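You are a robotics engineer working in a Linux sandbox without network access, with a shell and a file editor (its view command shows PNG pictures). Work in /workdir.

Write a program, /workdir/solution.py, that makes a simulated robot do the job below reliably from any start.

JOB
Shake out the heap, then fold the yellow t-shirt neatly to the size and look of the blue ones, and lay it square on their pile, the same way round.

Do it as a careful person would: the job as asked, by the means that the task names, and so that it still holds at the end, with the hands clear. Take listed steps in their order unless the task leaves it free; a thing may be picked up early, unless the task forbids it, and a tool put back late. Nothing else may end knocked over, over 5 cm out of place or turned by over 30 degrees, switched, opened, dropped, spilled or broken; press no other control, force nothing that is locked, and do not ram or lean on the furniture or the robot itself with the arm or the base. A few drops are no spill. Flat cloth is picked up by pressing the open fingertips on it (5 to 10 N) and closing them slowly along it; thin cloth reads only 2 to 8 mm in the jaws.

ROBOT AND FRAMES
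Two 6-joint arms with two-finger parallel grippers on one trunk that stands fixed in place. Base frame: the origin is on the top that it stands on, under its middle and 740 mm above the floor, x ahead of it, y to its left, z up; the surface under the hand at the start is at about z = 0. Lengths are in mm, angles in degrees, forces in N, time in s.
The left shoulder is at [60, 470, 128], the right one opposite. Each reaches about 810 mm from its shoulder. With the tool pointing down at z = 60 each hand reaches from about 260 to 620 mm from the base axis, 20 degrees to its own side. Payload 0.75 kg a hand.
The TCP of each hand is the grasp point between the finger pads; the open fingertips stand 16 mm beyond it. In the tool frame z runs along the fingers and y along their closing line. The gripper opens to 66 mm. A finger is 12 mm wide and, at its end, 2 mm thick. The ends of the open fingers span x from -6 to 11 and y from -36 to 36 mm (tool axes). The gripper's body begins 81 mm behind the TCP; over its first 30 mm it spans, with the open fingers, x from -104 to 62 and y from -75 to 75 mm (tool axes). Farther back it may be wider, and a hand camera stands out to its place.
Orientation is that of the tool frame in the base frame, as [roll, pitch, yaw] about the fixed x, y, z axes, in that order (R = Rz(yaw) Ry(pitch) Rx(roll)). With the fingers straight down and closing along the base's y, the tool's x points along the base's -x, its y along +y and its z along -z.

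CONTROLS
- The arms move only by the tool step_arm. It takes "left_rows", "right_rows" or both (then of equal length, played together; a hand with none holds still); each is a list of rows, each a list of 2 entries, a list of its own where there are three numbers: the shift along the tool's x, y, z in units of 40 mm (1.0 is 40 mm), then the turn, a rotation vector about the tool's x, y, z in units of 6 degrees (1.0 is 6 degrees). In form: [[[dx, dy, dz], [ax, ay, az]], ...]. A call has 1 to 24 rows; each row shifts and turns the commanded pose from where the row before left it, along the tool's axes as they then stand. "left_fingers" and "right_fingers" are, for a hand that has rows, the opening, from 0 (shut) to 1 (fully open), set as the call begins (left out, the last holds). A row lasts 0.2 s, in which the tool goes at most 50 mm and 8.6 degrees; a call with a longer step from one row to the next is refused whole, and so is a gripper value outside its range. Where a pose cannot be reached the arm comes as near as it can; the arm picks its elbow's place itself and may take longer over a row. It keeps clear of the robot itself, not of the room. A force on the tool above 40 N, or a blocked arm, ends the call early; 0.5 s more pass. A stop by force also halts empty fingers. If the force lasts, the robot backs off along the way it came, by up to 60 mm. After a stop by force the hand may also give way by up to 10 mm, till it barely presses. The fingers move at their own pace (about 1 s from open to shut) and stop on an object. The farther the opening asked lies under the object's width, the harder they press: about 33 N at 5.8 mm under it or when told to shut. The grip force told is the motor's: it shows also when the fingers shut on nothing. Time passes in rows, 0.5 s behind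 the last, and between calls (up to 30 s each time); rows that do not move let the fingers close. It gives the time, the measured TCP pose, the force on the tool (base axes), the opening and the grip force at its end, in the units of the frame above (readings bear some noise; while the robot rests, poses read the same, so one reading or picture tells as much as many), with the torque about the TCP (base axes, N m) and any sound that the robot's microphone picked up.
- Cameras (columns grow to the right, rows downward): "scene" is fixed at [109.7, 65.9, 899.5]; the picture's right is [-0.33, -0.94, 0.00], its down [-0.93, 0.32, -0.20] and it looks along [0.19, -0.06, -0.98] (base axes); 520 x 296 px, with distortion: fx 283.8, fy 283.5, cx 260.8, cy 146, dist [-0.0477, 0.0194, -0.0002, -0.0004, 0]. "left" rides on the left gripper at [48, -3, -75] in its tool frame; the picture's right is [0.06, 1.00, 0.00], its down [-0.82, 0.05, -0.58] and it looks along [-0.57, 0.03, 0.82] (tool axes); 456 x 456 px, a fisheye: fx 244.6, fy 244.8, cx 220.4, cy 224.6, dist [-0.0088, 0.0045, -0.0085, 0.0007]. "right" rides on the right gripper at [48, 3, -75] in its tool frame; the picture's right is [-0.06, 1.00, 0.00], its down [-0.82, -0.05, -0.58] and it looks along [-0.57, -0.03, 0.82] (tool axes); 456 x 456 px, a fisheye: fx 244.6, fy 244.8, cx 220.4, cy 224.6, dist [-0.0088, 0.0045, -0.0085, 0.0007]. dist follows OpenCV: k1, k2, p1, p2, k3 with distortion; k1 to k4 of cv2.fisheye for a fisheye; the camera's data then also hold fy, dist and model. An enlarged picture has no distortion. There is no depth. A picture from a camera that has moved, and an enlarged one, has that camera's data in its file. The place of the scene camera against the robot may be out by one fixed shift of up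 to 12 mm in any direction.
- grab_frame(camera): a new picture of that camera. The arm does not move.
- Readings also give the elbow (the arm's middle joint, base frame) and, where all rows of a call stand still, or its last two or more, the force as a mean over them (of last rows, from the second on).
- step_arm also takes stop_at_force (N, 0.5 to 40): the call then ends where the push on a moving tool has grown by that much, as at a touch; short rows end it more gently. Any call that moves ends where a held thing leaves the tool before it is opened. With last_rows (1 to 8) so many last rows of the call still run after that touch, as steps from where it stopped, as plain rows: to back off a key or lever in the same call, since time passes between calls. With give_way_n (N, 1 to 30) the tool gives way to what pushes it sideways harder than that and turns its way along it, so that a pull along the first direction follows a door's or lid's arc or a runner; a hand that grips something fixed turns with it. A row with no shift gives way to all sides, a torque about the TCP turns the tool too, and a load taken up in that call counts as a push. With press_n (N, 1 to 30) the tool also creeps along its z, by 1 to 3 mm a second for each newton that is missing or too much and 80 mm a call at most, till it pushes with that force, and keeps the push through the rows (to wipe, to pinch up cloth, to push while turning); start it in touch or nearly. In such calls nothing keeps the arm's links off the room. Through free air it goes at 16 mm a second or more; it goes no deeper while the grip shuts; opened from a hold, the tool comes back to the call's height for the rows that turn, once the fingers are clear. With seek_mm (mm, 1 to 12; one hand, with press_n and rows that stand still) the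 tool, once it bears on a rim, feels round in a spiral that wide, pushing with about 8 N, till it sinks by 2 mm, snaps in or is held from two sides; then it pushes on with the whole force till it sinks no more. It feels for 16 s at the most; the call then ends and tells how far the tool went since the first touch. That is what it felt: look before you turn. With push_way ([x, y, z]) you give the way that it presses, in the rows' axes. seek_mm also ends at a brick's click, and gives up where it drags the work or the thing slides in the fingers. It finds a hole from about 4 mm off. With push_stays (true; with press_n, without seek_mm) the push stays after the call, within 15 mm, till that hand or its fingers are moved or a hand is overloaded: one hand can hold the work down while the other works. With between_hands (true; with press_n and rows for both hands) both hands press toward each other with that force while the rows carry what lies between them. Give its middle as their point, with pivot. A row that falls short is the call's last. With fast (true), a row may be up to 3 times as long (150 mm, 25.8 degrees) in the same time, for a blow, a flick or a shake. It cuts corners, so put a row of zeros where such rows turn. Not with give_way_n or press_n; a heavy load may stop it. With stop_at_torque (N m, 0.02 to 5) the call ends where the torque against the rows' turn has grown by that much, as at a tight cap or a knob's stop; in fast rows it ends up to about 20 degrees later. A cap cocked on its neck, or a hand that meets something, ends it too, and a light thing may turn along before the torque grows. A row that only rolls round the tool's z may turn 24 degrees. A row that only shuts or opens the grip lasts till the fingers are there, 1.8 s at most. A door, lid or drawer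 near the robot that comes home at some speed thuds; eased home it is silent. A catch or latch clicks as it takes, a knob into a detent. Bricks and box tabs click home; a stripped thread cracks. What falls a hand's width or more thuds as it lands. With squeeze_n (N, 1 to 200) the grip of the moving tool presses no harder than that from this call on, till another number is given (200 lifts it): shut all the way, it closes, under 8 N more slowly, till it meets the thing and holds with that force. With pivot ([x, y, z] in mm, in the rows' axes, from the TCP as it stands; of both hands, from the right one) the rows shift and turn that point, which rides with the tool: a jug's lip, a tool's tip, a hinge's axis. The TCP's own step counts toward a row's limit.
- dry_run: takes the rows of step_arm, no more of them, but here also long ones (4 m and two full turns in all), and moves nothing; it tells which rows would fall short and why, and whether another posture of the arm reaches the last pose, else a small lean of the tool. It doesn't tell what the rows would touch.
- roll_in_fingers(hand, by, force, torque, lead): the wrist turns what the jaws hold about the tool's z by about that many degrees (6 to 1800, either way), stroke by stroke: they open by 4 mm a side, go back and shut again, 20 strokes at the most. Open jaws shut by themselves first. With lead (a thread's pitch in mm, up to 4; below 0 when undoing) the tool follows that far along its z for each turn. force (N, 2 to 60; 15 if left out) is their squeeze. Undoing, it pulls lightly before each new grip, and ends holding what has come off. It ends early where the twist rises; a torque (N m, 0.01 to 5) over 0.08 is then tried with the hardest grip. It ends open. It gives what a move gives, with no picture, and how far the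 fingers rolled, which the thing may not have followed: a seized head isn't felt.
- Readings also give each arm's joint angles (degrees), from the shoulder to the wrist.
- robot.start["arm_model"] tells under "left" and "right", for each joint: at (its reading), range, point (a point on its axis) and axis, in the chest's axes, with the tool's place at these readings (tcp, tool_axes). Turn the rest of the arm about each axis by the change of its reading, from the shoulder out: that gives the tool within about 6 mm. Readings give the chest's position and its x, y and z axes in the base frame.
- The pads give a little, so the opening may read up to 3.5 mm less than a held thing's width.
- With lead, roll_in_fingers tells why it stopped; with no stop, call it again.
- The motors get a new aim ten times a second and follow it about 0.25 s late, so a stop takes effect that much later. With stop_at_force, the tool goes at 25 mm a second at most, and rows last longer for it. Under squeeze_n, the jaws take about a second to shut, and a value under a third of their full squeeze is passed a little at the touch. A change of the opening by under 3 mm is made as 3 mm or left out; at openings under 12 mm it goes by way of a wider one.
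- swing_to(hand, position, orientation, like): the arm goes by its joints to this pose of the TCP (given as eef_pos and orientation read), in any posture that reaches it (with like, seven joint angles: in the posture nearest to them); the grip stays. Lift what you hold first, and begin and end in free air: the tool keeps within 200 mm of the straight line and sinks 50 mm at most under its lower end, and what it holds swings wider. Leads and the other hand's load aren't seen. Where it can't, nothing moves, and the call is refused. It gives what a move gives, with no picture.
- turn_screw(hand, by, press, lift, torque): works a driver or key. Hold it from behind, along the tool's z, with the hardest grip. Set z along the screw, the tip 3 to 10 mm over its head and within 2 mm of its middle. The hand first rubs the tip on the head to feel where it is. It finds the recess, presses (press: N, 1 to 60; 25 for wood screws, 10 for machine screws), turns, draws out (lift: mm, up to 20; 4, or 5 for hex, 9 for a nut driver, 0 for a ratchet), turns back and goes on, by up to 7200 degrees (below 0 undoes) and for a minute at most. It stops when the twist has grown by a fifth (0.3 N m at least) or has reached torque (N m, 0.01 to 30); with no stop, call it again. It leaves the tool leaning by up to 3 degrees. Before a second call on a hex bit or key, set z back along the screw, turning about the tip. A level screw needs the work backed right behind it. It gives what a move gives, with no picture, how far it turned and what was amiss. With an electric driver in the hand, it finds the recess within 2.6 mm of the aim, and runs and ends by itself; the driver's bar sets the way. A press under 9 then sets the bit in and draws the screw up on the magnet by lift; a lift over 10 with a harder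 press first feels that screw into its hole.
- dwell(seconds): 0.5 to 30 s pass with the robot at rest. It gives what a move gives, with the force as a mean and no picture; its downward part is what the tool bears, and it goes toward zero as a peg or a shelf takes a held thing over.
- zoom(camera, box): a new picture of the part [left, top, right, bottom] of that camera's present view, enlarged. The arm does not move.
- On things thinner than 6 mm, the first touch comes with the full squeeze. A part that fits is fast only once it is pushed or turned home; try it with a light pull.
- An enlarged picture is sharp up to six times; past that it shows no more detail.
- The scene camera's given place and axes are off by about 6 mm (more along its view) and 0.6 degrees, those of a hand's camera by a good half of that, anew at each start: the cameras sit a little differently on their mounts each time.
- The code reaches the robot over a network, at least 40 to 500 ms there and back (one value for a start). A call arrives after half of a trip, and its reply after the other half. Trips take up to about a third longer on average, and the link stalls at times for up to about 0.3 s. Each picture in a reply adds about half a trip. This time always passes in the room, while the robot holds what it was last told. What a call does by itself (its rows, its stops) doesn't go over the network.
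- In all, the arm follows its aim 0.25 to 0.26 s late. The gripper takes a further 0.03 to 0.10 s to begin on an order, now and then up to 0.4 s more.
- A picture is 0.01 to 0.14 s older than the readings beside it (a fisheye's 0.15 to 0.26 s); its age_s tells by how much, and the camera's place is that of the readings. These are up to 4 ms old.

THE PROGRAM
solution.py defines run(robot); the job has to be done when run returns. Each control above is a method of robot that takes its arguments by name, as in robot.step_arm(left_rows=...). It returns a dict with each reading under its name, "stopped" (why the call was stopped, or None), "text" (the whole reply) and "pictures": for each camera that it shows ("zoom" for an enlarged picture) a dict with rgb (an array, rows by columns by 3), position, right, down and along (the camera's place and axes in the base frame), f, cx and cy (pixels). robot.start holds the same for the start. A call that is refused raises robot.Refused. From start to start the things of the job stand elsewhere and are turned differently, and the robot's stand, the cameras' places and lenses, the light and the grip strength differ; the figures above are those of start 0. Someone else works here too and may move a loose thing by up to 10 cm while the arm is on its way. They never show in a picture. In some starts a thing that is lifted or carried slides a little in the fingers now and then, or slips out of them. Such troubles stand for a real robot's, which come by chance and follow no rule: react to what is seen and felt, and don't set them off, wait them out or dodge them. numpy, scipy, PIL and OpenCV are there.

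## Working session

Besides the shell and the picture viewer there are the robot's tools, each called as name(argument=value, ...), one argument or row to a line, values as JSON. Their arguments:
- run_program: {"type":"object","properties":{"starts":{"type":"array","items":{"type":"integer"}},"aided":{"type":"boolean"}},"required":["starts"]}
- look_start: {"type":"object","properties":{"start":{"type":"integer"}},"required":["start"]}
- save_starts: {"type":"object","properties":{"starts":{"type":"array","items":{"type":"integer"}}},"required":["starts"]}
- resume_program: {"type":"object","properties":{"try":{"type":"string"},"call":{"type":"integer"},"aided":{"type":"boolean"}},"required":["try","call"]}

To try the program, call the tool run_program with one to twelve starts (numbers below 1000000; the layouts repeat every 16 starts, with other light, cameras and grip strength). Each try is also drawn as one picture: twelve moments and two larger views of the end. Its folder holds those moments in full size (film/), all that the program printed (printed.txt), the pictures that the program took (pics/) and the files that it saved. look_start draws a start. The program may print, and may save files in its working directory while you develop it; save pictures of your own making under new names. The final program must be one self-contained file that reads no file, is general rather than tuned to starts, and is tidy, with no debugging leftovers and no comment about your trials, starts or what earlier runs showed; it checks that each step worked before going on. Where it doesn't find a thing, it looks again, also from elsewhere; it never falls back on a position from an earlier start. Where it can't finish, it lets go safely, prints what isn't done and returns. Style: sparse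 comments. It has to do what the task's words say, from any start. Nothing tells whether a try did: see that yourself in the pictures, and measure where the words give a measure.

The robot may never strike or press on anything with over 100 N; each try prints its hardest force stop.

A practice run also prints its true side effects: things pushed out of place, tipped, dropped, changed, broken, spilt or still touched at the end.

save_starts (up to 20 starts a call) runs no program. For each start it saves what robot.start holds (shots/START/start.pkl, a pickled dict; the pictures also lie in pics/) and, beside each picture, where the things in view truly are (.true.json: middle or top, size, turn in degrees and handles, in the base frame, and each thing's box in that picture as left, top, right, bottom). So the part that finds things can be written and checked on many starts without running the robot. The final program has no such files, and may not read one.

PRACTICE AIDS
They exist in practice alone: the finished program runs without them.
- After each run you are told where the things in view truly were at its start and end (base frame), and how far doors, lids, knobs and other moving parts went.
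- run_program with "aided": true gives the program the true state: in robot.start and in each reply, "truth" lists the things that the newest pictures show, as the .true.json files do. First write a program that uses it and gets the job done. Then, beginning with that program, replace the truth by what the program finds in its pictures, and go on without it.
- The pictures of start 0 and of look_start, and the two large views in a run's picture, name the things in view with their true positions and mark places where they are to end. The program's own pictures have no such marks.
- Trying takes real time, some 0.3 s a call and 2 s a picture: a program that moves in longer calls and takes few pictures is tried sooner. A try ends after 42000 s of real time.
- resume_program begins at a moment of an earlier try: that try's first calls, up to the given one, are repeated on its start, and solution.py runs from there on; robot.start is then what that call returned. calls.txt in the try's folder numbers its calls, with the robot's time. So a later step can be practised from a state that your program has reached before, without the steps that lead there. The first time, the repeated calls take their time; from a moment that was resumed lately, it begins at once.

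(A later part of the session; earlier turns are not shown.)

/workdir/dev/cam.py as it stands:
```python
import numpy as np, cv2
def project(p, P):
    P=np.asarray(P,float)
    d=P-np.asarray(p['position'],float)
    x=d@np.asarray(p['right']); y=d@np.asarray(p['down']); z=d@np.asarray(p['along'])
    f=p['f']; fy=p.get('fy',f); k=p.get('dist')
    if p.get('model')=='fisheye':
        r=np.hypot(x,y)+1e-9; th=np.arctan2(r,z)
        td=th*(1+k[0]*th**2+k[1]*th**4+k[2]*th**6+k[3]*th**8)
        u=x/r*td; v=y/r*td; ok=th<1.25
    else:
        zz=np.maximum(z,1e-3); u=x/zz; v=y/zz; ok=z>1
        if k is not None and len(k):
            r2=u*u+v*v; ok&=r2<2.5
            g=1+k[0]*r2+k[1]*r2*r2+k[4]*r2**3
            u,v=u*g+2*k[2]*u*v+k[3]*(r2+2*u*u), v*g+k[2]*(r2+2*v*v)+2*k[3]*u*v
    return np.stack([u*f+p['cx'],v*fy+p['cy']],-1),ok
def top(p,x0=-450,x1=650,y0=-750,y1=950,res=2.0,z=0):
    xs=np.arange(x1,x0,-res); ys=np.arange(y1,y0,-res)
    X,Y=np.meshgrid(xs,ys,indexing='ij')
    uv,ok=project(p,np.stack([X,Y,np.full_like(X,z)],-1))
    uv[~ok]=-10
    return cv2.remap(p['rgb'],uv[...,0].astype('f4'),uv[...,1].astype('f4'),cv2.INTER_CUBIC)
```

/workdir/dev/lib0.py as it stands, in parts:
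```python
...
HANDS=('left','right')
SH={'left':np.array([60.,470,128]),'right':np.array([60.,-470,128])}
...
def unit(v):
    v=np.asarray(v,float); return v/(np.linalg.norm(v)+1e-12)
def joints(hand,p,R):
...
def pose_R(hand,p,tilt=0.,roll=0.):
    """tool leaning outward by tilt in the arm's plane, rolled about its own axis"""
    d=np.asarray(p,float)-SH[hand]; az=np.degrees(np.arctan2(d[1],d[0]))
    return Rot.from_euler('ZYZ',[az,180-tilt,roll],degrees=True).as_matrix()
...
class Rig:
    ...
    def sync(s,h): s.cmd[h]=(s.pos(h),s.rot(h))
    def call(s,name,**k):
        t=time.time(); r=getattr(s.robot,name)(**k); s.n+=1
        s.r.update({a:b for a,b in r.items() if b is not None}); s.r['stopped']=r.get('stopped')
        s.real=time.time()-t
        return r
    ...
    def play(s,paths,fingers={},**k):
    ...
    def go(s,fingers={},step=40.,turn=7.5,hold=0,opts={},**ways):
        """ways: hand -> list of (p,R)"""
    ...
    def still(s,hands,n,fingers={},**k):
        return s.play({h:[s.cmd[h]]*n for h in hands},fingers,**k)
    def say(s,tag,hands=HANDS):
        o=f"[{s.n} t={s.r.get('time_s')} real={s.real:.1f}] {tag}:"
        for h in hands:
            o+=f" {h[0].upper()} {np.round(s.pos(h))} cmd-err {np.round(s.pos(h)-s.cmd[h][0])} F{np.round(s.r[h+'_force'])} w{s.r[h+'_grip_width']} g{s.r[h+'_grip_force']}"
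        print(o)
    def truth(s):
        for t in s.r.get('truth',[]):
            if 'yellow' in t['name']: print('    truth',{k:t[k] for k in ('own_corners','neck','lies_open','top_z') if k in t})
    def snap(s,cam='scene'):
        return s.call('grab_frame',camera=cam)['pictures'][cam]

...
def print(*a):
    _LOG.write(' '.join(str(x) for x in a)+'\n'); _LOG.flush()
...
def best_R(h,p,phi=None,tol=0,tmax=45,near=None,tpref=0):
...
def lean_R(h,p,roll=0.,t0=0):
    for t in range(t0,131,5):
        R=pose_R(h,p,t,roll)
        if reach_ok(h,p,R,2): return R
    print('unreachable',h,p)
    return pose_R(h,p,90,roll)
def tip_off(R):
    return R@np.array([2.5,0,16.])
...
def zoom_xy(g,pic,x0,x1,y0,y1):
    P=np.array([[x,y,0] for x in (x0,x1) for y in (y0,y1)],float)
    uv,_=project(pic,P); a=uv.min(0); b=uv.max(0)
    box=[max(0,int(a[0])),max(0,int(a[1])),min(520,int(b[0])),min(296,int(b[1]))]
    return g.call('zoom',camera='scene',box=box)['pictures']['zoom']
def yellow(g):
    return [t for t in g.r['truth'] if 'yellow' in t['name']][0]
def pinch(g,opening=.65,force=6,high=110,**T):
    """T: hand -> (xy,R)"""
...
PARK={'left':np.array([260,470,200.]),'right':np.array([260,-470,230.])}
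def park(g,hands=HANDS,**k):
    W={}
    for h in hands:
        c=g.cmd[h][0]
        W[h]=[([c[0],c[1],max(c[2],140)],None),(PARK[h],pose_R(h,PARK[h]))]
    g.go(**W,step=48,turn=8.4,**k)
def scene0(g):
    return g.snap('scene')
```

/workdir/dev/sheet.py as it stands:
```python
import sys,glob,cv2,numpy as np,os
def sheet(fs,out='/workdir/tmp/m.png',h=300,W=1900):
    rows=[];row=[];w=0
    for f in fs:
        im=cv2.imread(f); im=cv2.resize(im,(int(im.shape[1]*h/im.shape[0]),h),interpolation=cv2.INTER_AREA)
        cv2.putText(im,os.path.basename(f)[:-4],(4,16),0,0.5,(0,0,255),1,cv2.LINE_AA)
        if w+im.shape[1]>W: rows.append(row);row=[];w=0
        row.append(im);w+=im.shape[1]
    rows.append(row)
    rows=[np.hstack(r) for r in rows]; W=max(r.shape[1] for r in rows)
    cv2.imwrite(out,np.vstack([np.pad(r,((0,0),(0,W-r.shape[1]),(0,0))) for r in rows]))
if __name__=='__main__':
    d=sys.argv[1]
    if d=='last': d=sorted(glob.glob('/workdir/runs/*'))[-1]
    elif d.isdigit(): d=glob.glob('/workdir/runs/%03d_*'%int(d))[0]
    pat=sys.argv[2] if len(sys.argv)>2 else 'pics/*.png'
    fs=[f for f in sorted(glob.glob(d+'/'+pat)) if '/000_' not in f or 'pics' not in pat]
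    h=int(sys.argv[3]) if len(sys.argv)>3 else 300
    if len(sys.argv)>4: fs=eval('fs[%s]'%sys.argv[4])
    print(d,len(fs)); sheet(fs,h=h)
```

View /workdir/tmp/m.png

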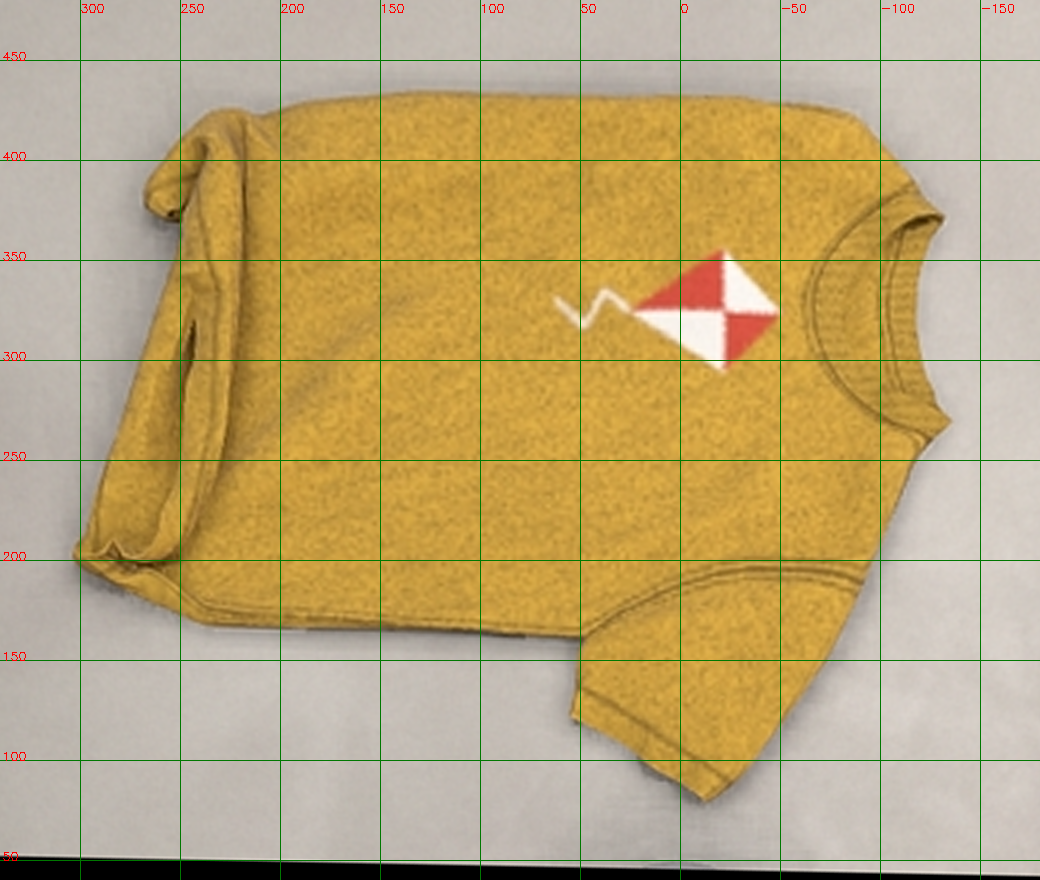

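```bash
cd /workdir; cat >> dev/lib0.py <<'EOF'
def resumed(robot):
    g=Rig.__new__(Rig); g.robot=robot; g.r={}; g.n=0; g.cmd={}
    g.call('dwell',seconds=0.5); g.sync('left'); g.sync('right')
    return g
def two(c,ang,z,w):
    d=np.array([np.cos(np.radians(ang)),np.sin(np.radians(ang)),0])*w; c=np.array([*c,z],float)
    return c+d,c-d
def ways(L):
    W={h:[] for h in HANDS}
    for a in L:
        for h,p in zip(HANDS,two(*a)): W[h].append((p,lean_R(h,p)))
    return W
EOF
cat > dev/e6.py <<'EOF'
def run(robot):
    g=resumed(robot); sc=scene0(g)
    A=np.array([393,-93.]); B=np.array([208,-78.])
    pinch(g,opening=.55,left=(A,best_R('left',[*A,16],30,10)),right=(B,best_R('right',[*B,16],160,10)))
    g.snap('left'); g.snap('right')
    w=88
    g.go(**ways([((300,-40),10,150,w),((300,20),45,320,w),((300,0),90,480,w)]),step=48); g.say('hang'); g.truth()
    g.snap()
    P={h:[] for h in HANDS}
    for dx in (60,120,60,-40,-80,-20,80,120,60,-40,-40,0,0):
        for h in HANDS: P[h].append((g.cmd[h][0]+[dx,0,-abs(dx)*.3],g.cmd[h][1]))
    g.play(P,fast=True); g.say('shaken'); g.truth()
    g.snap()
    g.go(**ways([((285,-60),45,470,w),((280,-150),0,450,w)]),step=48); g.say('turned'); g.truth()
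    g.go(**ways([((280,-130),0,400,w),((280,-60),0,320,w),((280,60),0,190,w),((280,170),0,80,w),((280,230),0,45,w),((280,275),0,35,w)]),step=48); g.say('laid'); g.truth()
    g.still(HANDS,3,{'left':.6,'right':.6})
    park(g); g.say('parked'); g.truth()
    zoom_xy(g,sc,30,530,-180,320)
EOF
cat > dev/show.py <<'EOF'
import sys,json,glob,cv2,numpy as np,os
sys.path.insert(0,'/workdir/dev')
from cam import *
def load(f):
    p=json.load(open(f[:-4]+'.json')); p['rgb']=cv2.imread(f); return p
def grid(p,x0=0,x1=550,y0=-220,y1=360,res=1.,z=5):
    im=top(p,x0,x1,y0,y1,res,z)
    for x in range(0,x1,100):
        r=int((x1-x)/res); cv2.line(im,(0,r),(im.shape[1],r),(0,120,0),1); cv2.putText(im,str(x),(2,r),0,.4,(0,0,255))
    for y in range(-600,y1,100):
        c=int((y1-y)/res); cv2.line(im,(c,0),(c,im.shape[0]),(0,120,0),1); cv2.putText(im,str(y),(c,12),0,.4,(0,0,255))
    return im
if __name__=='__main__':
    d=sorted(glob.glob('/workdir/runs/*'))[-1] if sys.argv[1]=='last' else glob.glob('/workdir/runs/'+sys.argv[1]+'*')[0]
    kw=eval('dict(%s)'%sys.argv[2]) if len(sys.argv)>2 else {}
    ims=[grid(load(f),**kw) for f in sorted(glob.glob(d+'/pics/*zoom.png'))]
    n=max(1,1900//ims[0].shape[1]); n=min(n,len(ims)); ims+=[ims[0]*0]*(-len(ims)%n)
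    cv2.imwrite('/workdir/tmp/m2.png',np.vstack([np.hstack(ims[i:i+n]) for i in range(0,len(ims),n)]))
EOF
cat dev/cam.py dev/lib0.py dev/e6.py > solution.py
```

```text
(no output)
```

resume_program(
  try="runs/008_start7",
  call=25,
  aided=true,
)

```text
start 7: the program ran to its end; ended at 87 s after 16 calls; force stops 0; side effects: none; picture: runs/009_start7/film.png
truly, at the start (base frame, mm): yellow t-shirt middle [256.0, -27.0, 32.0], its own corners (two of the hem, then the upper outer ends) [[260.0, -106.0, 1.0], [252.0, -34.0, 1.0], [354.0, 22.0, 1.0], [179.0, -82.0, 1.0]], the middle of its top edge [278.0, 57.0, 5.0], 21% lying open; folded blue t-shirt middle [304.0, -425.0, 31.0], turned 100.0 degrees; folded blue t-shirt middle [293.0, -437.0, 10.0], turned 98.0 degrees
truly, at the end (base frame, mm): yellow t-shirt middle [269.0, 137.0, 9.0], its own corners (two of the hem, then the upper outer ends) [[379.0, -95.0, 2.0], [126.0, -8.0, 2.0], [160.0, 175.0, 22.0], [359.0, 119.0, 26.0]], the middle of its top edge [298.0, 251.0, 17.0], 62% lying open; folded blue t-shirt middle [304.0, -425.0, 31.0], turned 100.0 degrees; folded blue t-shirt middle [293.0, -437.0, 10.0], turned 98.0 degrees
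```

```bash
cd /workdir; cat $(ls -d runs/* | tail -1)/log.txt; python3 dev/sheet.py last
```

```text
[3 t=55.5 real=5.9] low: L [393. -85.  27.] cmd-err [ 2.  5. -2.] F[ 2. -1.  2.] w36.0 g0.1 R [215. -78.  29.] cmd-err [ 6. -2.  3.] F[0. 1. 1.] w36.4 g0.1
[4 t=57.7 real=30.3] press: L [397. -91.  19.] cmd-err [0. 0. 0.] F[-5. 10.  6.] w36.0 g0.1 R [216. -76.  17.] cmd-err [0. 0. 0.] F[ 0. -0. 11.] w36.4 g0.0
[5 t=64.1 real=103.6] shut: L [398. -94.  19.] cmd-err [0. 0. 0.] F[-2.  2.  8.] w3.7 g4.8 R [215. -75.  17.] cmd-err [0. 0. 0.] F[ 2.  2. 10.] w3.4 g28.3
[8 t=68.2 real=41.3] hang: L [304.  80. 460.] cmd-err [  4.  -8. -20.] F[ 1. -2. -3.] w3.7 g4.5 R [299. -77. 467.] cmd-err [ -1.  11. -13.] F[ 3. 10.  9.] w3.1 g28.1
    truth {'own_corners': [[281.0, 93.0, 49.0], [299.0, -59.0, 82.0], [310.0, -87.0, 322.0], [351.0, 64.0, 281.0]], 'neck': [331.0, 8.0, 427.0], 'lies_open': 0.12, 'top_z': 463.0}
[10 t=71.7 real=45.9] shaken: L [298.  84. 469.] cmd-err [ -2.  -4. -11.] F[ -4.   5. -10.] w3.4 g3.6 R [295. -82. 470.] cmd-err [ -5.   6. -10.] F[ -5.  -3. -10.] w3.1 g28.0
    truth {'own_corners': [[233.0, 94.0, 61.0], [297.0, -102.0, 87.0], [298.0, -104.0, 328.0], [356.0, 80.0, 293.0]], 'neck': [328.0, 9.0, 438.0], 'lies_open': 0.18, 'top_z': 466.0}
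[12 t=74.2 real=30.9] turned: L [ 366. -155.  429.] cmd-err [ -2.  -5. -21.] F[-5. 11. -6.] w3.4 g3.0 R [ 196. -144.  443.] cmd-err [ 4.  6. -7.] F[3. 6. 7.] w3.1 g28.4
    truth {'own_corners': [[388.0, -175.0, 23.0], [187.0, -124.0, 51.0], [196.0, -173.0, 297.0], [399.0, -214.0, 264.0]], 'neck': [295.0, -180.0, 438.0], 'lies_open': 0.13, 'top_z': 456.0}
[13 t=79.8 real=79.4] laid: L [365. 271.  26.] cmd-err [-3. -4. -9.] F[ 4. -4.  2.] w3.4 g3.4 R [200. 271.  30.] cmd-err [ 8. -4. -5.] F[-1. -8.  6.] w3.1 g27.5
    truth {'own_corners': [[379.0, -95.0, 2.0], [127.0, -10.0, 2.0], [173.0, 173.0, 28.0], [360.0, 120.0, 27.0]], 'neck': [301.0, 251.0, 18.0], 'lies_open': 0.6, 'top_z': 37.0}
[15 t=87.1 real=18.7] parked: L [264. 468. 196.] cmd-err [ 4. -2. -4.] F[ 4. -1.  2.] w39.4 g0.1 R [ 256. -467.  224.] cmd-err [-4.  3. -6.] F[-4.  0. -3.] w40.1 g0.1
    truth {'own_corners': [[379.0, -95.0, 2.0], [126.0, -8.0, 2.0], [160.0, 175.0, 22.0], [359.0, 119.0, 26.0]], 'neck': [298.0, 251.0, 17.0], 'lies_open': 0.62, 'top_z': 42.0}
/workdir/runs/009_start7 6
```

View /workdir/tmp/m.png

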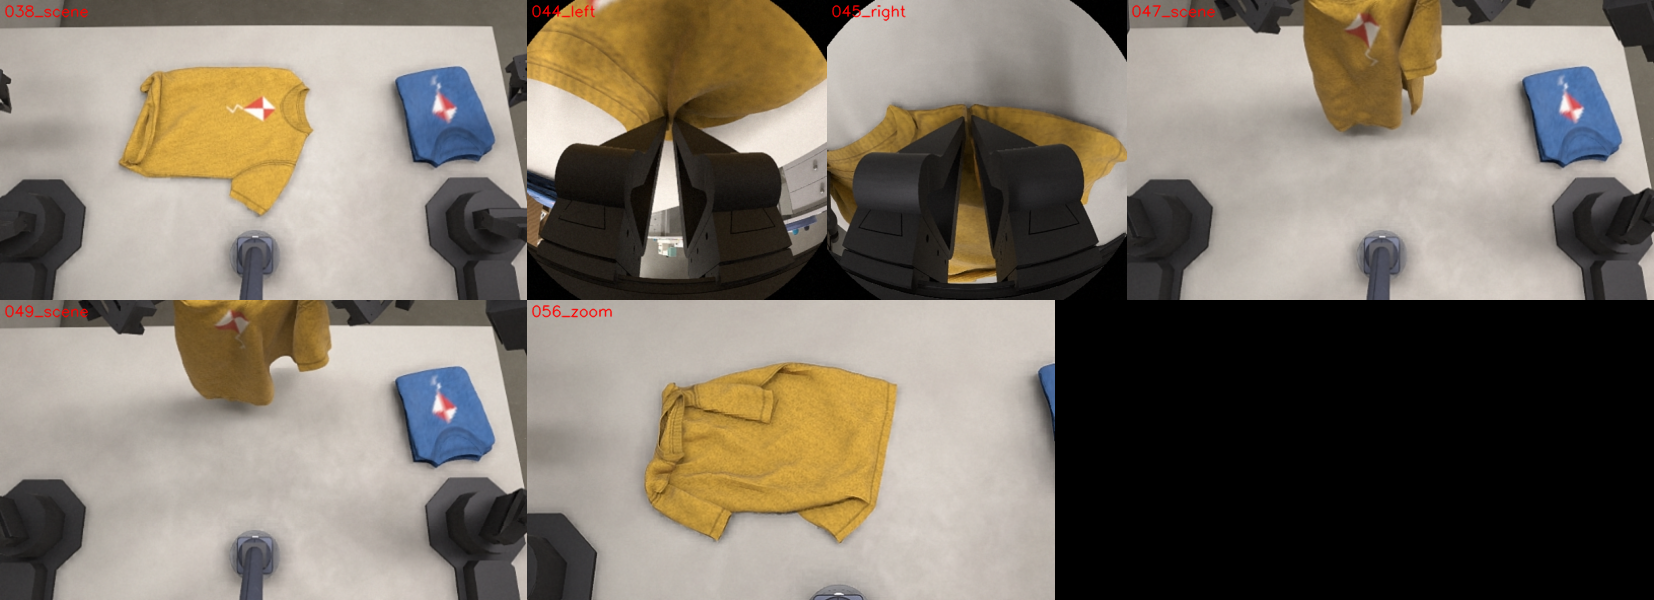

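save_starts(
  starts=[16,17,18,19,20,21,22,23,24,25,26,27,28,29,30,31,34,37,43,49],
)

```text
shots/16: start.pkl, pics/000_scene.true.json, pics/000_right.true.json, pics/000_left.true.json
shots/17: start.pkl, pics/000_scene.true.json, pics/000_right.true.json, pics/000_left.true.json
shots/18: start.pkl, pics/000_scene.true.json, pics/000_right.true.json, pics/000_left.true.json
shots/19: start.pkl, pics/000_scene.true.json, pics/000_right.true.json, pics/000_left.true.json
shots/20: start.pkl, pics/000_scene.true.json, pics/000_right.true.json, pics/000_left.true.json
shots/21: start.pkl, pics/000_scene.true.json, pics/000_right.true.json, pics/000_left.true.json
shots/22: start.pkl, pics/000_scene.true.json, pics/000_right.true.json, pics/000_left.true.json
shots/23: start.pkl, pics/000_scene.true.json, pics/000_right.true.json, pics/000_left.true.json
shots/24: start.pkl, pics/000_scene.true.json, pics/000_right.true.json, pics/000_left.true.json
shots/25: start.pkl, pics/000_scene.true.json, pics/000_right.true.json, pics/000_left.true.json
shots/26: start.pkl, pics/000_scene.true.json, pics/000_right.true.json, pics/000_left.true.json
shots/27: start.pkl, pics/000_scene.true.json, pics/000_right.true.json, pics/000_left.true.json
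shots/28: start.pkl, pics/000_scene.true.json, pics/000_right.true.json, pics/000_left.true.json
shots/29: start.pkl, pics/000_scene.true.json, pics/000_right.true.json, pics/000_left.true.json
shots/30: start.pkl, pics/000_scene.true.json, pics/000_right.true.json, pics/000_left.true.json
shots/31: start.pkl, pics/000_scene.true.json, pics/000_right.true.json, pics/000_left.true.json
shots/34: start.pkl, pics/000_scene.true.json, pics/000_right.true.json, pics/000_left.true.json
shots/37: start.pkl, pics/000_scene.true.json, pics/000_right.true.json, pics/000_left.true.json
shots/43: start.pkl, pics/000_scene.true.json, pics/000_right.true.json, pics/000_left.true.json
shots/49: start.pkl, pics/000_scene.true.json, pics/000_right.true.json, pics/000_left.true.json
```

```bash
cd /workdir; cat >> dev/lib0.py <<'EOF'
def heading(v): return np.degrees(np.arctan2(v[1],v[0]))
def dirv(a): return np.array([np.cos(np.radians(a)),np.sin(np.radians(a))])
def yaw_of(R):
    """yaw of the upright tool nearest to R"""
    z=R[:,2]; ax=np.cross(z,[0,0,-1.]); n=np.linalg.norm(ax)
    U=R if n<1e-6 else Rot.from_rotvec(ax/n*np.arccos(-z[2])).as_matrix()@R
    return heading(-U[:,0])
def lean(h,p,yaw,t0=0):
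    az=heading(np.asarray(p,float)-SH[h]); roll=np.clip((az-yaw+180)%360-180,-150,150)
    return lean_R(h,p,roll,t0)
def route(g,pts,yaws,**k):
    """pts: hand -> list of fingertip places; yaws: hand -> yaw"""
    W={}
    for h,L in pts.items():
        W[h]=[]
        for p in L:
            p=np.array(p,float); R=lean(h,p+[0,0,14],yaws[h]); R=lean(h,p-tip_off(R),yaws[h]); W[h].append((p-tip_off(R),R))
    return g.go(**W,step=48,turn=8.4,**k)
SHUT={'left':0,'right':0}
EOF
cat > dev/e7.py <<'EOF'
def side_lay(g,S,H,us,vs,shake):
    """right hand takes the sleeve at S, left the hem corner at H; lays toward the robot"""
    pinch(g,opening=.6,left=(H,best_R('left',[*H,16],0,40)),right=(S,best_R('right',[*S,16],0,40)))
    a0=heading(H-S); uh,vh=146,428; a1=heading([us-uh,vh-vs])
    yaws={h:yaw_of(g.cmd[h][1])+a1-a0 for h in HANDS}
    y0=-140; ys,yh=y0+vs,y0+vh-8
    def both(L): return {'right':[(x-us,ys,z+(us-uh)*min(1,z/300)) for x,z in L],'left':[(x-uh,yh,z) for x,z in L]}
    xm=(S[0]+H[0])/2+160
    route(g,both([(xm,120),(600,300),(670,430)]),yaws,fingers=SHUT); g.say('hang'); g.truth()
    if shake:
        P={h:[] for h in HANDS}
        for dx in (-60,-120,-60,20,40,-20,-100,-60,0,0):
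            for h in HANDS: P[h].append((g.cmd[h][0]+[dx,0,-abs(dx)*.3],g.cmd[h][1]))
        g.play(P,fast=True); g.say('shaken'); g.truth()
    xc=270
    route(g,both([(650,370),(560,250),(450,130),(370,55),(320,22),(xc,15)]),yaws); g.say('laid'); g.truth()
    return yaws,xc,ys,yh
def letgo(g,hands=HANDS):
    g.still(hands,1,{h:.45 for h in hands}); park(g,hands)
def frame(g):
    t=yellow(g); C=np.array(t['own_corners'])[:,:2]; N=np.array(t['neck'][:2]); return C,N
def fold(g,src,dst,yaws,**k):
    pts={}
    for h in src:
        a,b=np.array(src[h][:2]),np.array(dst[h]); r=np.linalg.norm(b-a)/2
        pts[h]=[(*(a+(b-a)*f),18+e*r) for f,e in ((.12,.4),(.35,.72),(.6,.72),(.85,.4),(1,.02))]
    route(g,pts,yaws,**k)
def run(robot):
    g=resumed(robot); sc=scene0(g)
    see=lambda: (g.truth(),zoom_xy(g,sc,30,530,-200,320))
    side_lay(g,np.array([153,-42.]),np.array([205,272.]),182,95,True)
    letgo(g); see()
    C,N=frame(g); v=unit((C[0]+C[1])/2-N); u=np.array([v[1],-v[0]]); O=N-17*v
    us,vs=205,118
    S=O+u*us+v*vs; S=C[3]-u*37-v*2; H=C[0]-u*13-v*13
    yaws,xc,ys,yh=side_lay(g,S,H,us,vs,False)
    g.snap()
    E=94; k=20
    fold(g,{'right':(xc-us,ys),'left':(xc-146,yh)},{'right':(xc-(2*E-us+k),ys),'left':(xc-(2*E-146+k),yh)},yaws); g.say('fold1')
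    letgo(g); see()
    C,N=frame(g); u=np.array([1.,0]); v=np.array([0,1.])
    S=C[2]-u*22+v*3; H=C[1]-u*13-v*13
    pinch(g,opening=.6,left=(H,best_R('left',[*H,16],0,40)),right=(S,best_R('right',[*S,16],0,40)))
    yaws={h:yaw_of(g.cmd[h][1]) for h in HANDS}
    fold(g,{'right':S,'left':H},{'right':S-u*(2*(220-E)-k),'left':H-u*(2*(146-E)-k)},yaws,fingers=SHUT); g.say('fold2')
    letgo(g); see()
    C,N=frame(g); M=(C[0]+C[1])/2; v=unit(M-N); A=N+v*18
    pinch(g,opening=.6,left=(A,best_R('left',[*A,16],0,30)))
    fold(g,{'left':A},{'left':M-v*35},{'left':yaw_of(g.cmd['left'][1])},fingers={'left':0}); g.say('fold3')
    letgo(g,['left']); see()
EOF
cat dev/cam.py dev/lib0.py dev/e7.py > solution.py
```

```text
(no output)
```

resume_program(
  try="runs/008_start7",
  call=25,
  aided=true,
)

```text
start 7: the program ran to its end; ended at 139 s after 35 calls; force stops 0; side effects: small tee is still touched; picture: runs/011_start7/film.png
truly, at the start (base frame, mm): yellow t-shirt middle [256.0, -27.0, 32.0], its own corners (two of the hem, then the upper outer ends) [[260.0, -106.0, 1.0], [252.0, -34.0, 1.0], [354.0, 22.0, 1.0], [179.0, -82.0, 1.0]], the middle of its top edge [278.0, 57.0, 5.0], 21% lying open; folded blue t-shirt middle [304.0, -425.0, 31.0], turned 100.0 degrees; folded blue t-shirt middle [293.0, -437.0, 10.0], turned 98.0 degrees
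truly, at the end (base frame, mm): yellow t-shirt middle [147.0, 26.0, 8.0], its own corners (two of the hem, then the upper outer ends) [[348.0, 193.0, 2.0], [68.0, 273.0, 10.0], [87.0, -83.0, 1.0], [297.0, -142.0, 2.0]], the middle of its top edge [46.0, -125.0, 2.0], 76% lying open; folded blue t-shirt middle [304.0, -425.0, 31.0], turned 100.0 degrees; folded blue t-shirt middle [293.0, -437.0, 10.0], turned 98.0 degrees
```

```bash
cd /workdir; cat $(ls -d runs/* | tail -1)/log.txt | cut -c1-200; python3 dev/show.py last res=1.25
```

```text
[3 t=55.3 real=5.6] low: L [206. 272.  29.] cmd-err [1. 2. 3.] F[ 1. -0.  2.] w40.1 g0.1 R [159. -41.  27.] cmd-err [ 6. -1.  1.] F[0. 1. 1.] w39.4 g0.1
[4 t=58.0 real=37.0] press: L [207. 270.  18.] cmd-err [0. 0. 0.] F[ 1.  2. 14.] w38.8 g0.1 R [160. -40.  16.] cmd-err [0. 0. 0.] F[ 0.  0. 10.] w39.4 g0.0
[5 t=60.3 real=40.8] shut: L [207. 270.  18.] cmd-err [0. 0. 0.] F[0. 0. 8.] w3.4 g28.0 R [160. -39.  16.] cmd-err [0. 0. 0.] F[0. 2. 8.] w3.7 g27.9
[6 t=64.1 real=57.7] hang: L [519. 273. 422.] cmd-err [  5.  -8. -21.] F[ 2. -2. -1.] w3.4 g27.7 R [477. -47. 460.] cmd-err [ -0.   6. -14.] F[-7. -7. -7.] w3.4 g28.1
    truth {'own_corners': [[554.0, 291.0, 170.0], [512.0, 287.0, 422.0], [475.0, -35.0, 378.0], [514.0, -10.0, 56.0]], 'neck': [517.0, -93.0, 295.0], 'lies_open': 0.18, 'top_z': 457.0}
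[7 t=67.5 real=47.1] shaken: L [516. 277. 430.] cmd-err [  1.  -4. -13.] F[-8.  3. -8.] w3.4 g27.6 R [478. -50. 461.] cmd-err [  2.   3. -13.] F[-9. -7. -9.] w3.4 g28.1
    truth {'own_corners': [[579.0, 300.0, 180.0], [508.0, 292.0, 430.0], [478.0, -37.0, 377.0], [595.0, -12.0, 66.0]], 'neck': [539.0, -98.0, 300.0], 'lies_open': 0.31, 'top_z': 457.0}
[8 t=71.5 real=55.2] laid: L [126. 280.  28.] cmd-err [ 2.  2. -3.] F[ 2. -5. -1.] w3.4 g27.8 R [ 89. -47.  22.] cmd-err [  1.  -5. -11.] F[ 2.  8. -1.] w3.4 g27.9
    truth {'own_corners': [[373.0, 315.0, 2.0], [117.0, 289.0, 33.0], [154.0, -53.0, 1.0], [476.0, 3.0, 2.0]], 'neck': [250.0, -106.0, 2.0], 'lies_open': 0.86, 'top_z': 39.0}
    truth {'own_corners': [[372.0, 315.0, 2.0], [100.0, 287.0, 22.0], [153.0, -53.0, 1.0], [476.0, 3.0, 2.0]], 'neck': [250.0, -106.0, 2.0], 'lies_open': 0.88, 'top_z': 29.0}
[12 t=81.8 real=3.1] low: L [355. 303. 103.] cmd-err [-4.  4. 77.] F[-6.  3.  0.] w39.4 g0.1 R [432. -16. 100.] cmd-err [ -7. -17.  73.] F[-4. -4.  1.] w39.4 g0.0
[13 t=83.7 real=1.3] press: L [360. 300.  91.] cmd-err [0. 0. 0.] F[ 1. -1.  2.] w39.4 g0.0 R [433. -13.  73.] cmd-err [0. 0. 0.] F[ 9. 10. -1.] w39.4 g0.2
[14 t=86.0 real=1.9] shut: L [360. 300.  76.] cmd-err [0. 0. 0.] F[ 1. -0.  3.] w0.0 g20.3 R [434. -12.  57.] cmd-err [0. 0. 0.] F[10. 13.  0.] w0.0 g19.7
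[15 t=89.8 real=2.8] hang: L [517. 275. 426.] cmd-err [  4.  -7. -16.] F[ 3. -3.  1.] w0.0 g20.9 R [444. -39. 507.] cmd-err [-11.  -6.  10.] F[-8. -7. -8.] w0.0 g19.4
    truth {'own_corners': [[372.0, 315.0, 2.0], [100.0, 287.0, 22.0], [153.0, -53.0, 1.0], [476.0, 3.0, 2.0]], 'neck': [250.0, -106.0, 2.0], 'lies_open': 0.88, 'top_z': 29.0}
[16 t=93.9 real=9.1] laid: L [125. 279.  30.] cmd-err [ 2.  1. -1.] F[ 2. -4.  0.] w0.0 g20.1 R [ 87. -21.  46.] cmd-err [21. -2. 12.] F[1. 3. 0.] w0.0 g19.9
    truth {'own_corners': [[372.0, 315.0, 2.0], [98.0, 284.0, 21.0], [153.0, -53.0, 1.0], [476.0, 3.0, 2.0]], 'neck': [250.0, -106.0, 2.0], 'lies_open': 0.88, 'top_z': 27.0}
[18 t=96.6 real=17.1] fold1: L [201. 280.  33.] cmd-err [-6.  2. -2.] F[-4.  3.  0.] w0.0 g20.7 R [283. -22.  51.] cmd-err [15. -2. 15.] F[-4. -7.  1.] w0.0 g19.7
    truth {'own_corners': [[372.0, 315.0, 2.0], [97.0, 285.0, 20.0], [153.0, -53.0, 1.0], [476.0, 3.0, 2.0]], 'neck': [250.0, -106.0, 2.0], 'lies_open': 0.88, 'top_z': 26.0}
[22 t=106.5 real=5.5] low: L [ 84. 269.  29.] cmd-err [-0. -1.  3.] F[ 0. -1.  2.] w40.1 g0.0 R [151. -48.  43.] cmd-err [20. -1. 17.] F[-1.  2.  2.] w40.1 g0.0
[23 t=108.6 real=23.3] press: L [ 84. 267.  17.] cmd-err [0. 0. 0.] F[-0.  2. 13.] w40.1 g0.0 R [151. -46.  20.] cmd-err [0. 0. 0.] F[-1.  1.  3.] w40.1 g0.0
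[24 t=115.0 real=99.9] shut: L [ 85. 266.  18.] cmd-err [0. 0. 0.] F[1. 0. 9.] w0.0 g22.3 R [151. -45.  18.] cmd-err [0. 0. 0.] F[-0. -0.  9.] w3.7 g8.2
[25 t=117.0 real=24.5] fold2: L [ 34. 277.  59.] cmd-err [34.  8. 24.] F[ 1.  4. -2.] w0.0 g21.8 R [ 13. -54. 100.] cmd-err [114.  -6.  64.] F[ 1. -2. -4.] w3.7 g7.6
    truth {'own_corners': [[348.0, 193.0, 2.0], [68.0, 273.0, 10.0], [87.0, -83.0, 1.0], [297.0, -142.0, 2.0]], 'neck': [46.0, -125.0, 2.0], 'lies_open': 0.76, 'top_z': 58.0}
[29 t=127.1 real=41.3] low: L [ 92. -93. 131.] cmd-err [ 39.  18. 105.] F[-1. 10. -1.] w40.1 g0.0
[30 t=129.2 real=22.3] press: L [ 92. -93.  96.] cmd-err [0. 0. 0.] F[  1. -15.   0.] w40.1 g0.1
[31 t=131.4 real=24.0] shut: L [ 92. -92.  81.] cmd-err [0. 0. 0.] F[  2. -17.   1.] w0.0 g22.1
[32 t=134.1 real=33.3] fold3: L [191. 194.  47.] cmd-err [-3. -5. 10.] F[-1. -1.  2.] w0.0 g21.7 R [ 371. -467.  304.] cmd-err [111.   3.  74.] F[-5. -1. -5.] w29.6 g0.0
    truth {'own_corners': [[348.0, 193.0, 2.0], [68.0, 273.0, 10.0], [87.0, -83.0, 1.0], [297.0, -142.0, 2.0]], 'neck': [46.0, -125.0, 2.0], 'lies_open': 0.76, 'top_z': 58.0}
```

View /workdir/tmp/m2.png

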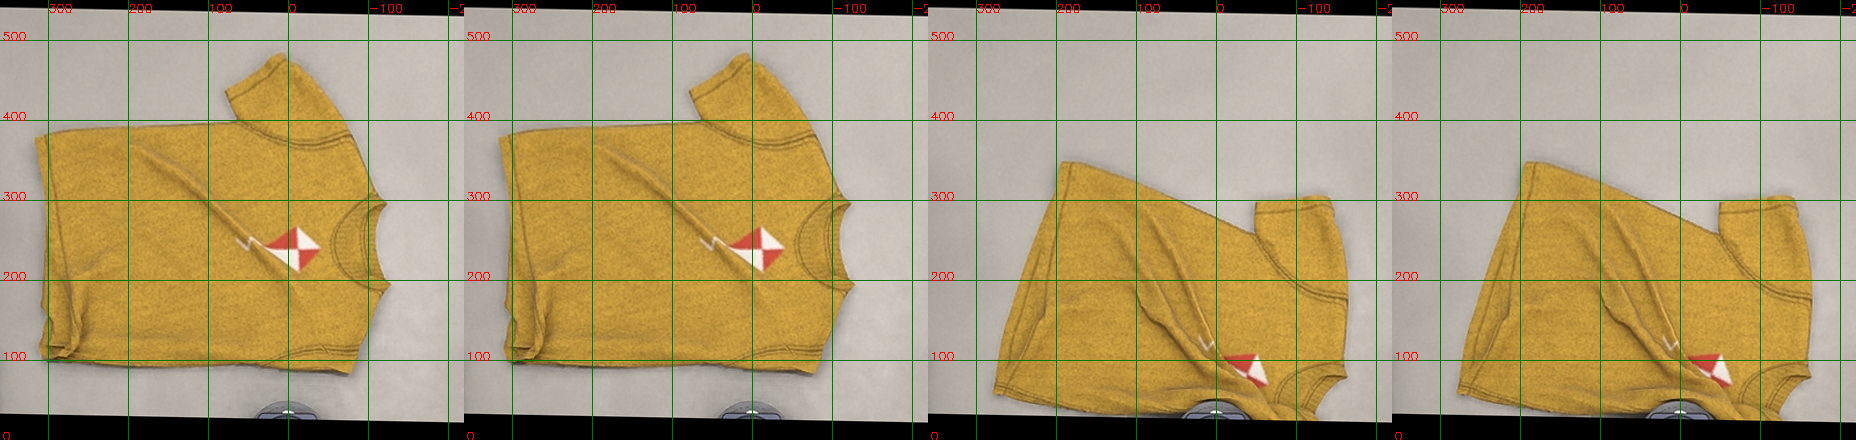

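```bash
cd /workdir; cat > tmp/t.py <<'EOF'
import sys,os; os.chdir('/workdir/tmp'); exec(open('/workdir/dev/cam.py').read()); exec(open('/workdir/dev/lib0.py').read())
import builtins
for h,p in (('left',[359,302,16]),('right',[439,1,16])):
    R=best_R(h,p,0,40); builtins.print(h,np.round(R,2).tolist(),{k:round(float(v)) for k,v in joints(h,p,R).items()})
    builtins.print({k:round(float(v)) for k,v in joints(h,np.array(p)+[0,0,100],R).items()})
    builtins.print({k:round(float(v)) for k,v in joints(h,PARK[h],pose_R(h,PARK[h])).items()})
EOF
python3 tmp/t.py; cat runs/011_start7/calls.txt | sed -n 26,42p; python3 dev/sheet.py 11 'film/*.png' 240
```

```text
left [[-0.0, 1.0, 0.0], [1.0, 0.0, -0.0], [-0.0, 0.0, -1.0]] {'D': 354, 'az': -29, 'q2': 11, 'q4': 120, 'q5': 0, 'q6': 49, 'q7': 61}
{'D': 391, 'az': -29, 'q2': 1, 'q4': 111, 'q5': 0, 'q6': 68, 'q7': 61}
{'D': 338, 'az': 0, 'q2': -30, 'q4': 124, 'q5': 0, 'q6': 87, 'q7': 0}
right [[-0.0, -1.0, 0.0], [-0.98, 0.0, 0.17], [-0.17, 0.0, -0.98]] {'D': 584, 'az': 49, 'q2': 55, 'q4': 42, 'q5': 7, 'q6': 75, 'q7': -42}
{'D': 607, 'az': 49, 'q2': 61, 'q4': 11, 'q5': 7, 'q6': 100, 'q7': -39}
{'D': 362, 'az': 0, 'q2': -30, 'q4': 118, 'q5': 0, 'q6': 92, 'q7': 0}
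26 51.1 s dwell
27 51.2 s grab_frame
28 55.3 s step_arm
29 58.0 s step_arm
30 60.3 s step_arm
31 64.1 s step_arm
32 67.5 s step_arm
33 71.5 s step_arm
34 73.6 s step_arm
35 77.3 s step_arm
36 77.4 s zoom
37 81.8 s step_arm
38 83.7 s step_arm
39 86.0 s step_arm
40 89.8 s step_arm
41 93.9 s step_arm
42 94.0 s grab_frame
/workdir/runs/011_start7 12
```

View /workdir/tmp/m.png

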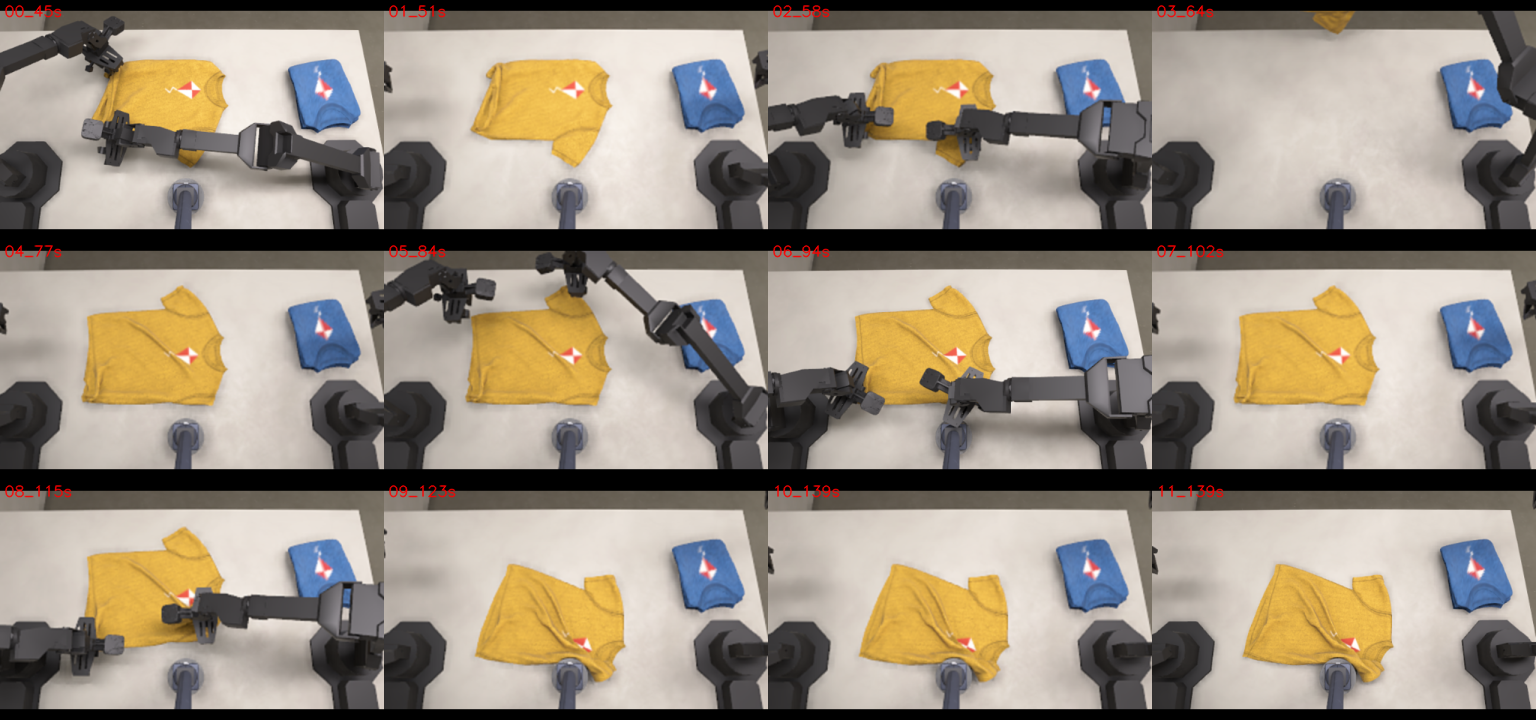

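```bash
cd /workdir; python3 -c "
import sys,glob; sys.path.insert(0,'dev')
import pickle, numpy as np, cv2
from cam import *
ims=[]
for s in sorted(int(x.split('/')[1]) for x in glob.glob('shots/*')):
    if s<16: continue
    d=pickle.load(open(f'shots/{s}/start.pkl','rb'))
    p=d['pictures']['scene']
    im=top(p,-50,600,-600,500,res=3.)
    cv2.rectangle(im,(int((500-300)/3),int((600-510)/3)),(int((500+150)/3),int((600-30)/3)),(0,255,0),1)
    cv2.putText(im,'%d f%d z%d'%(s,p['f'],p['position'][2]),(5,18),0,0.55,(255,0,0),2)
    ims.append(im)
rows=[np.hstack(ims[i*5:i*5+5]) for i in range(4)]
cv2.imwrite('tmp/m.png',np.vstack(rows)[:,:,::-1])
"
```

```text
(no output)
```

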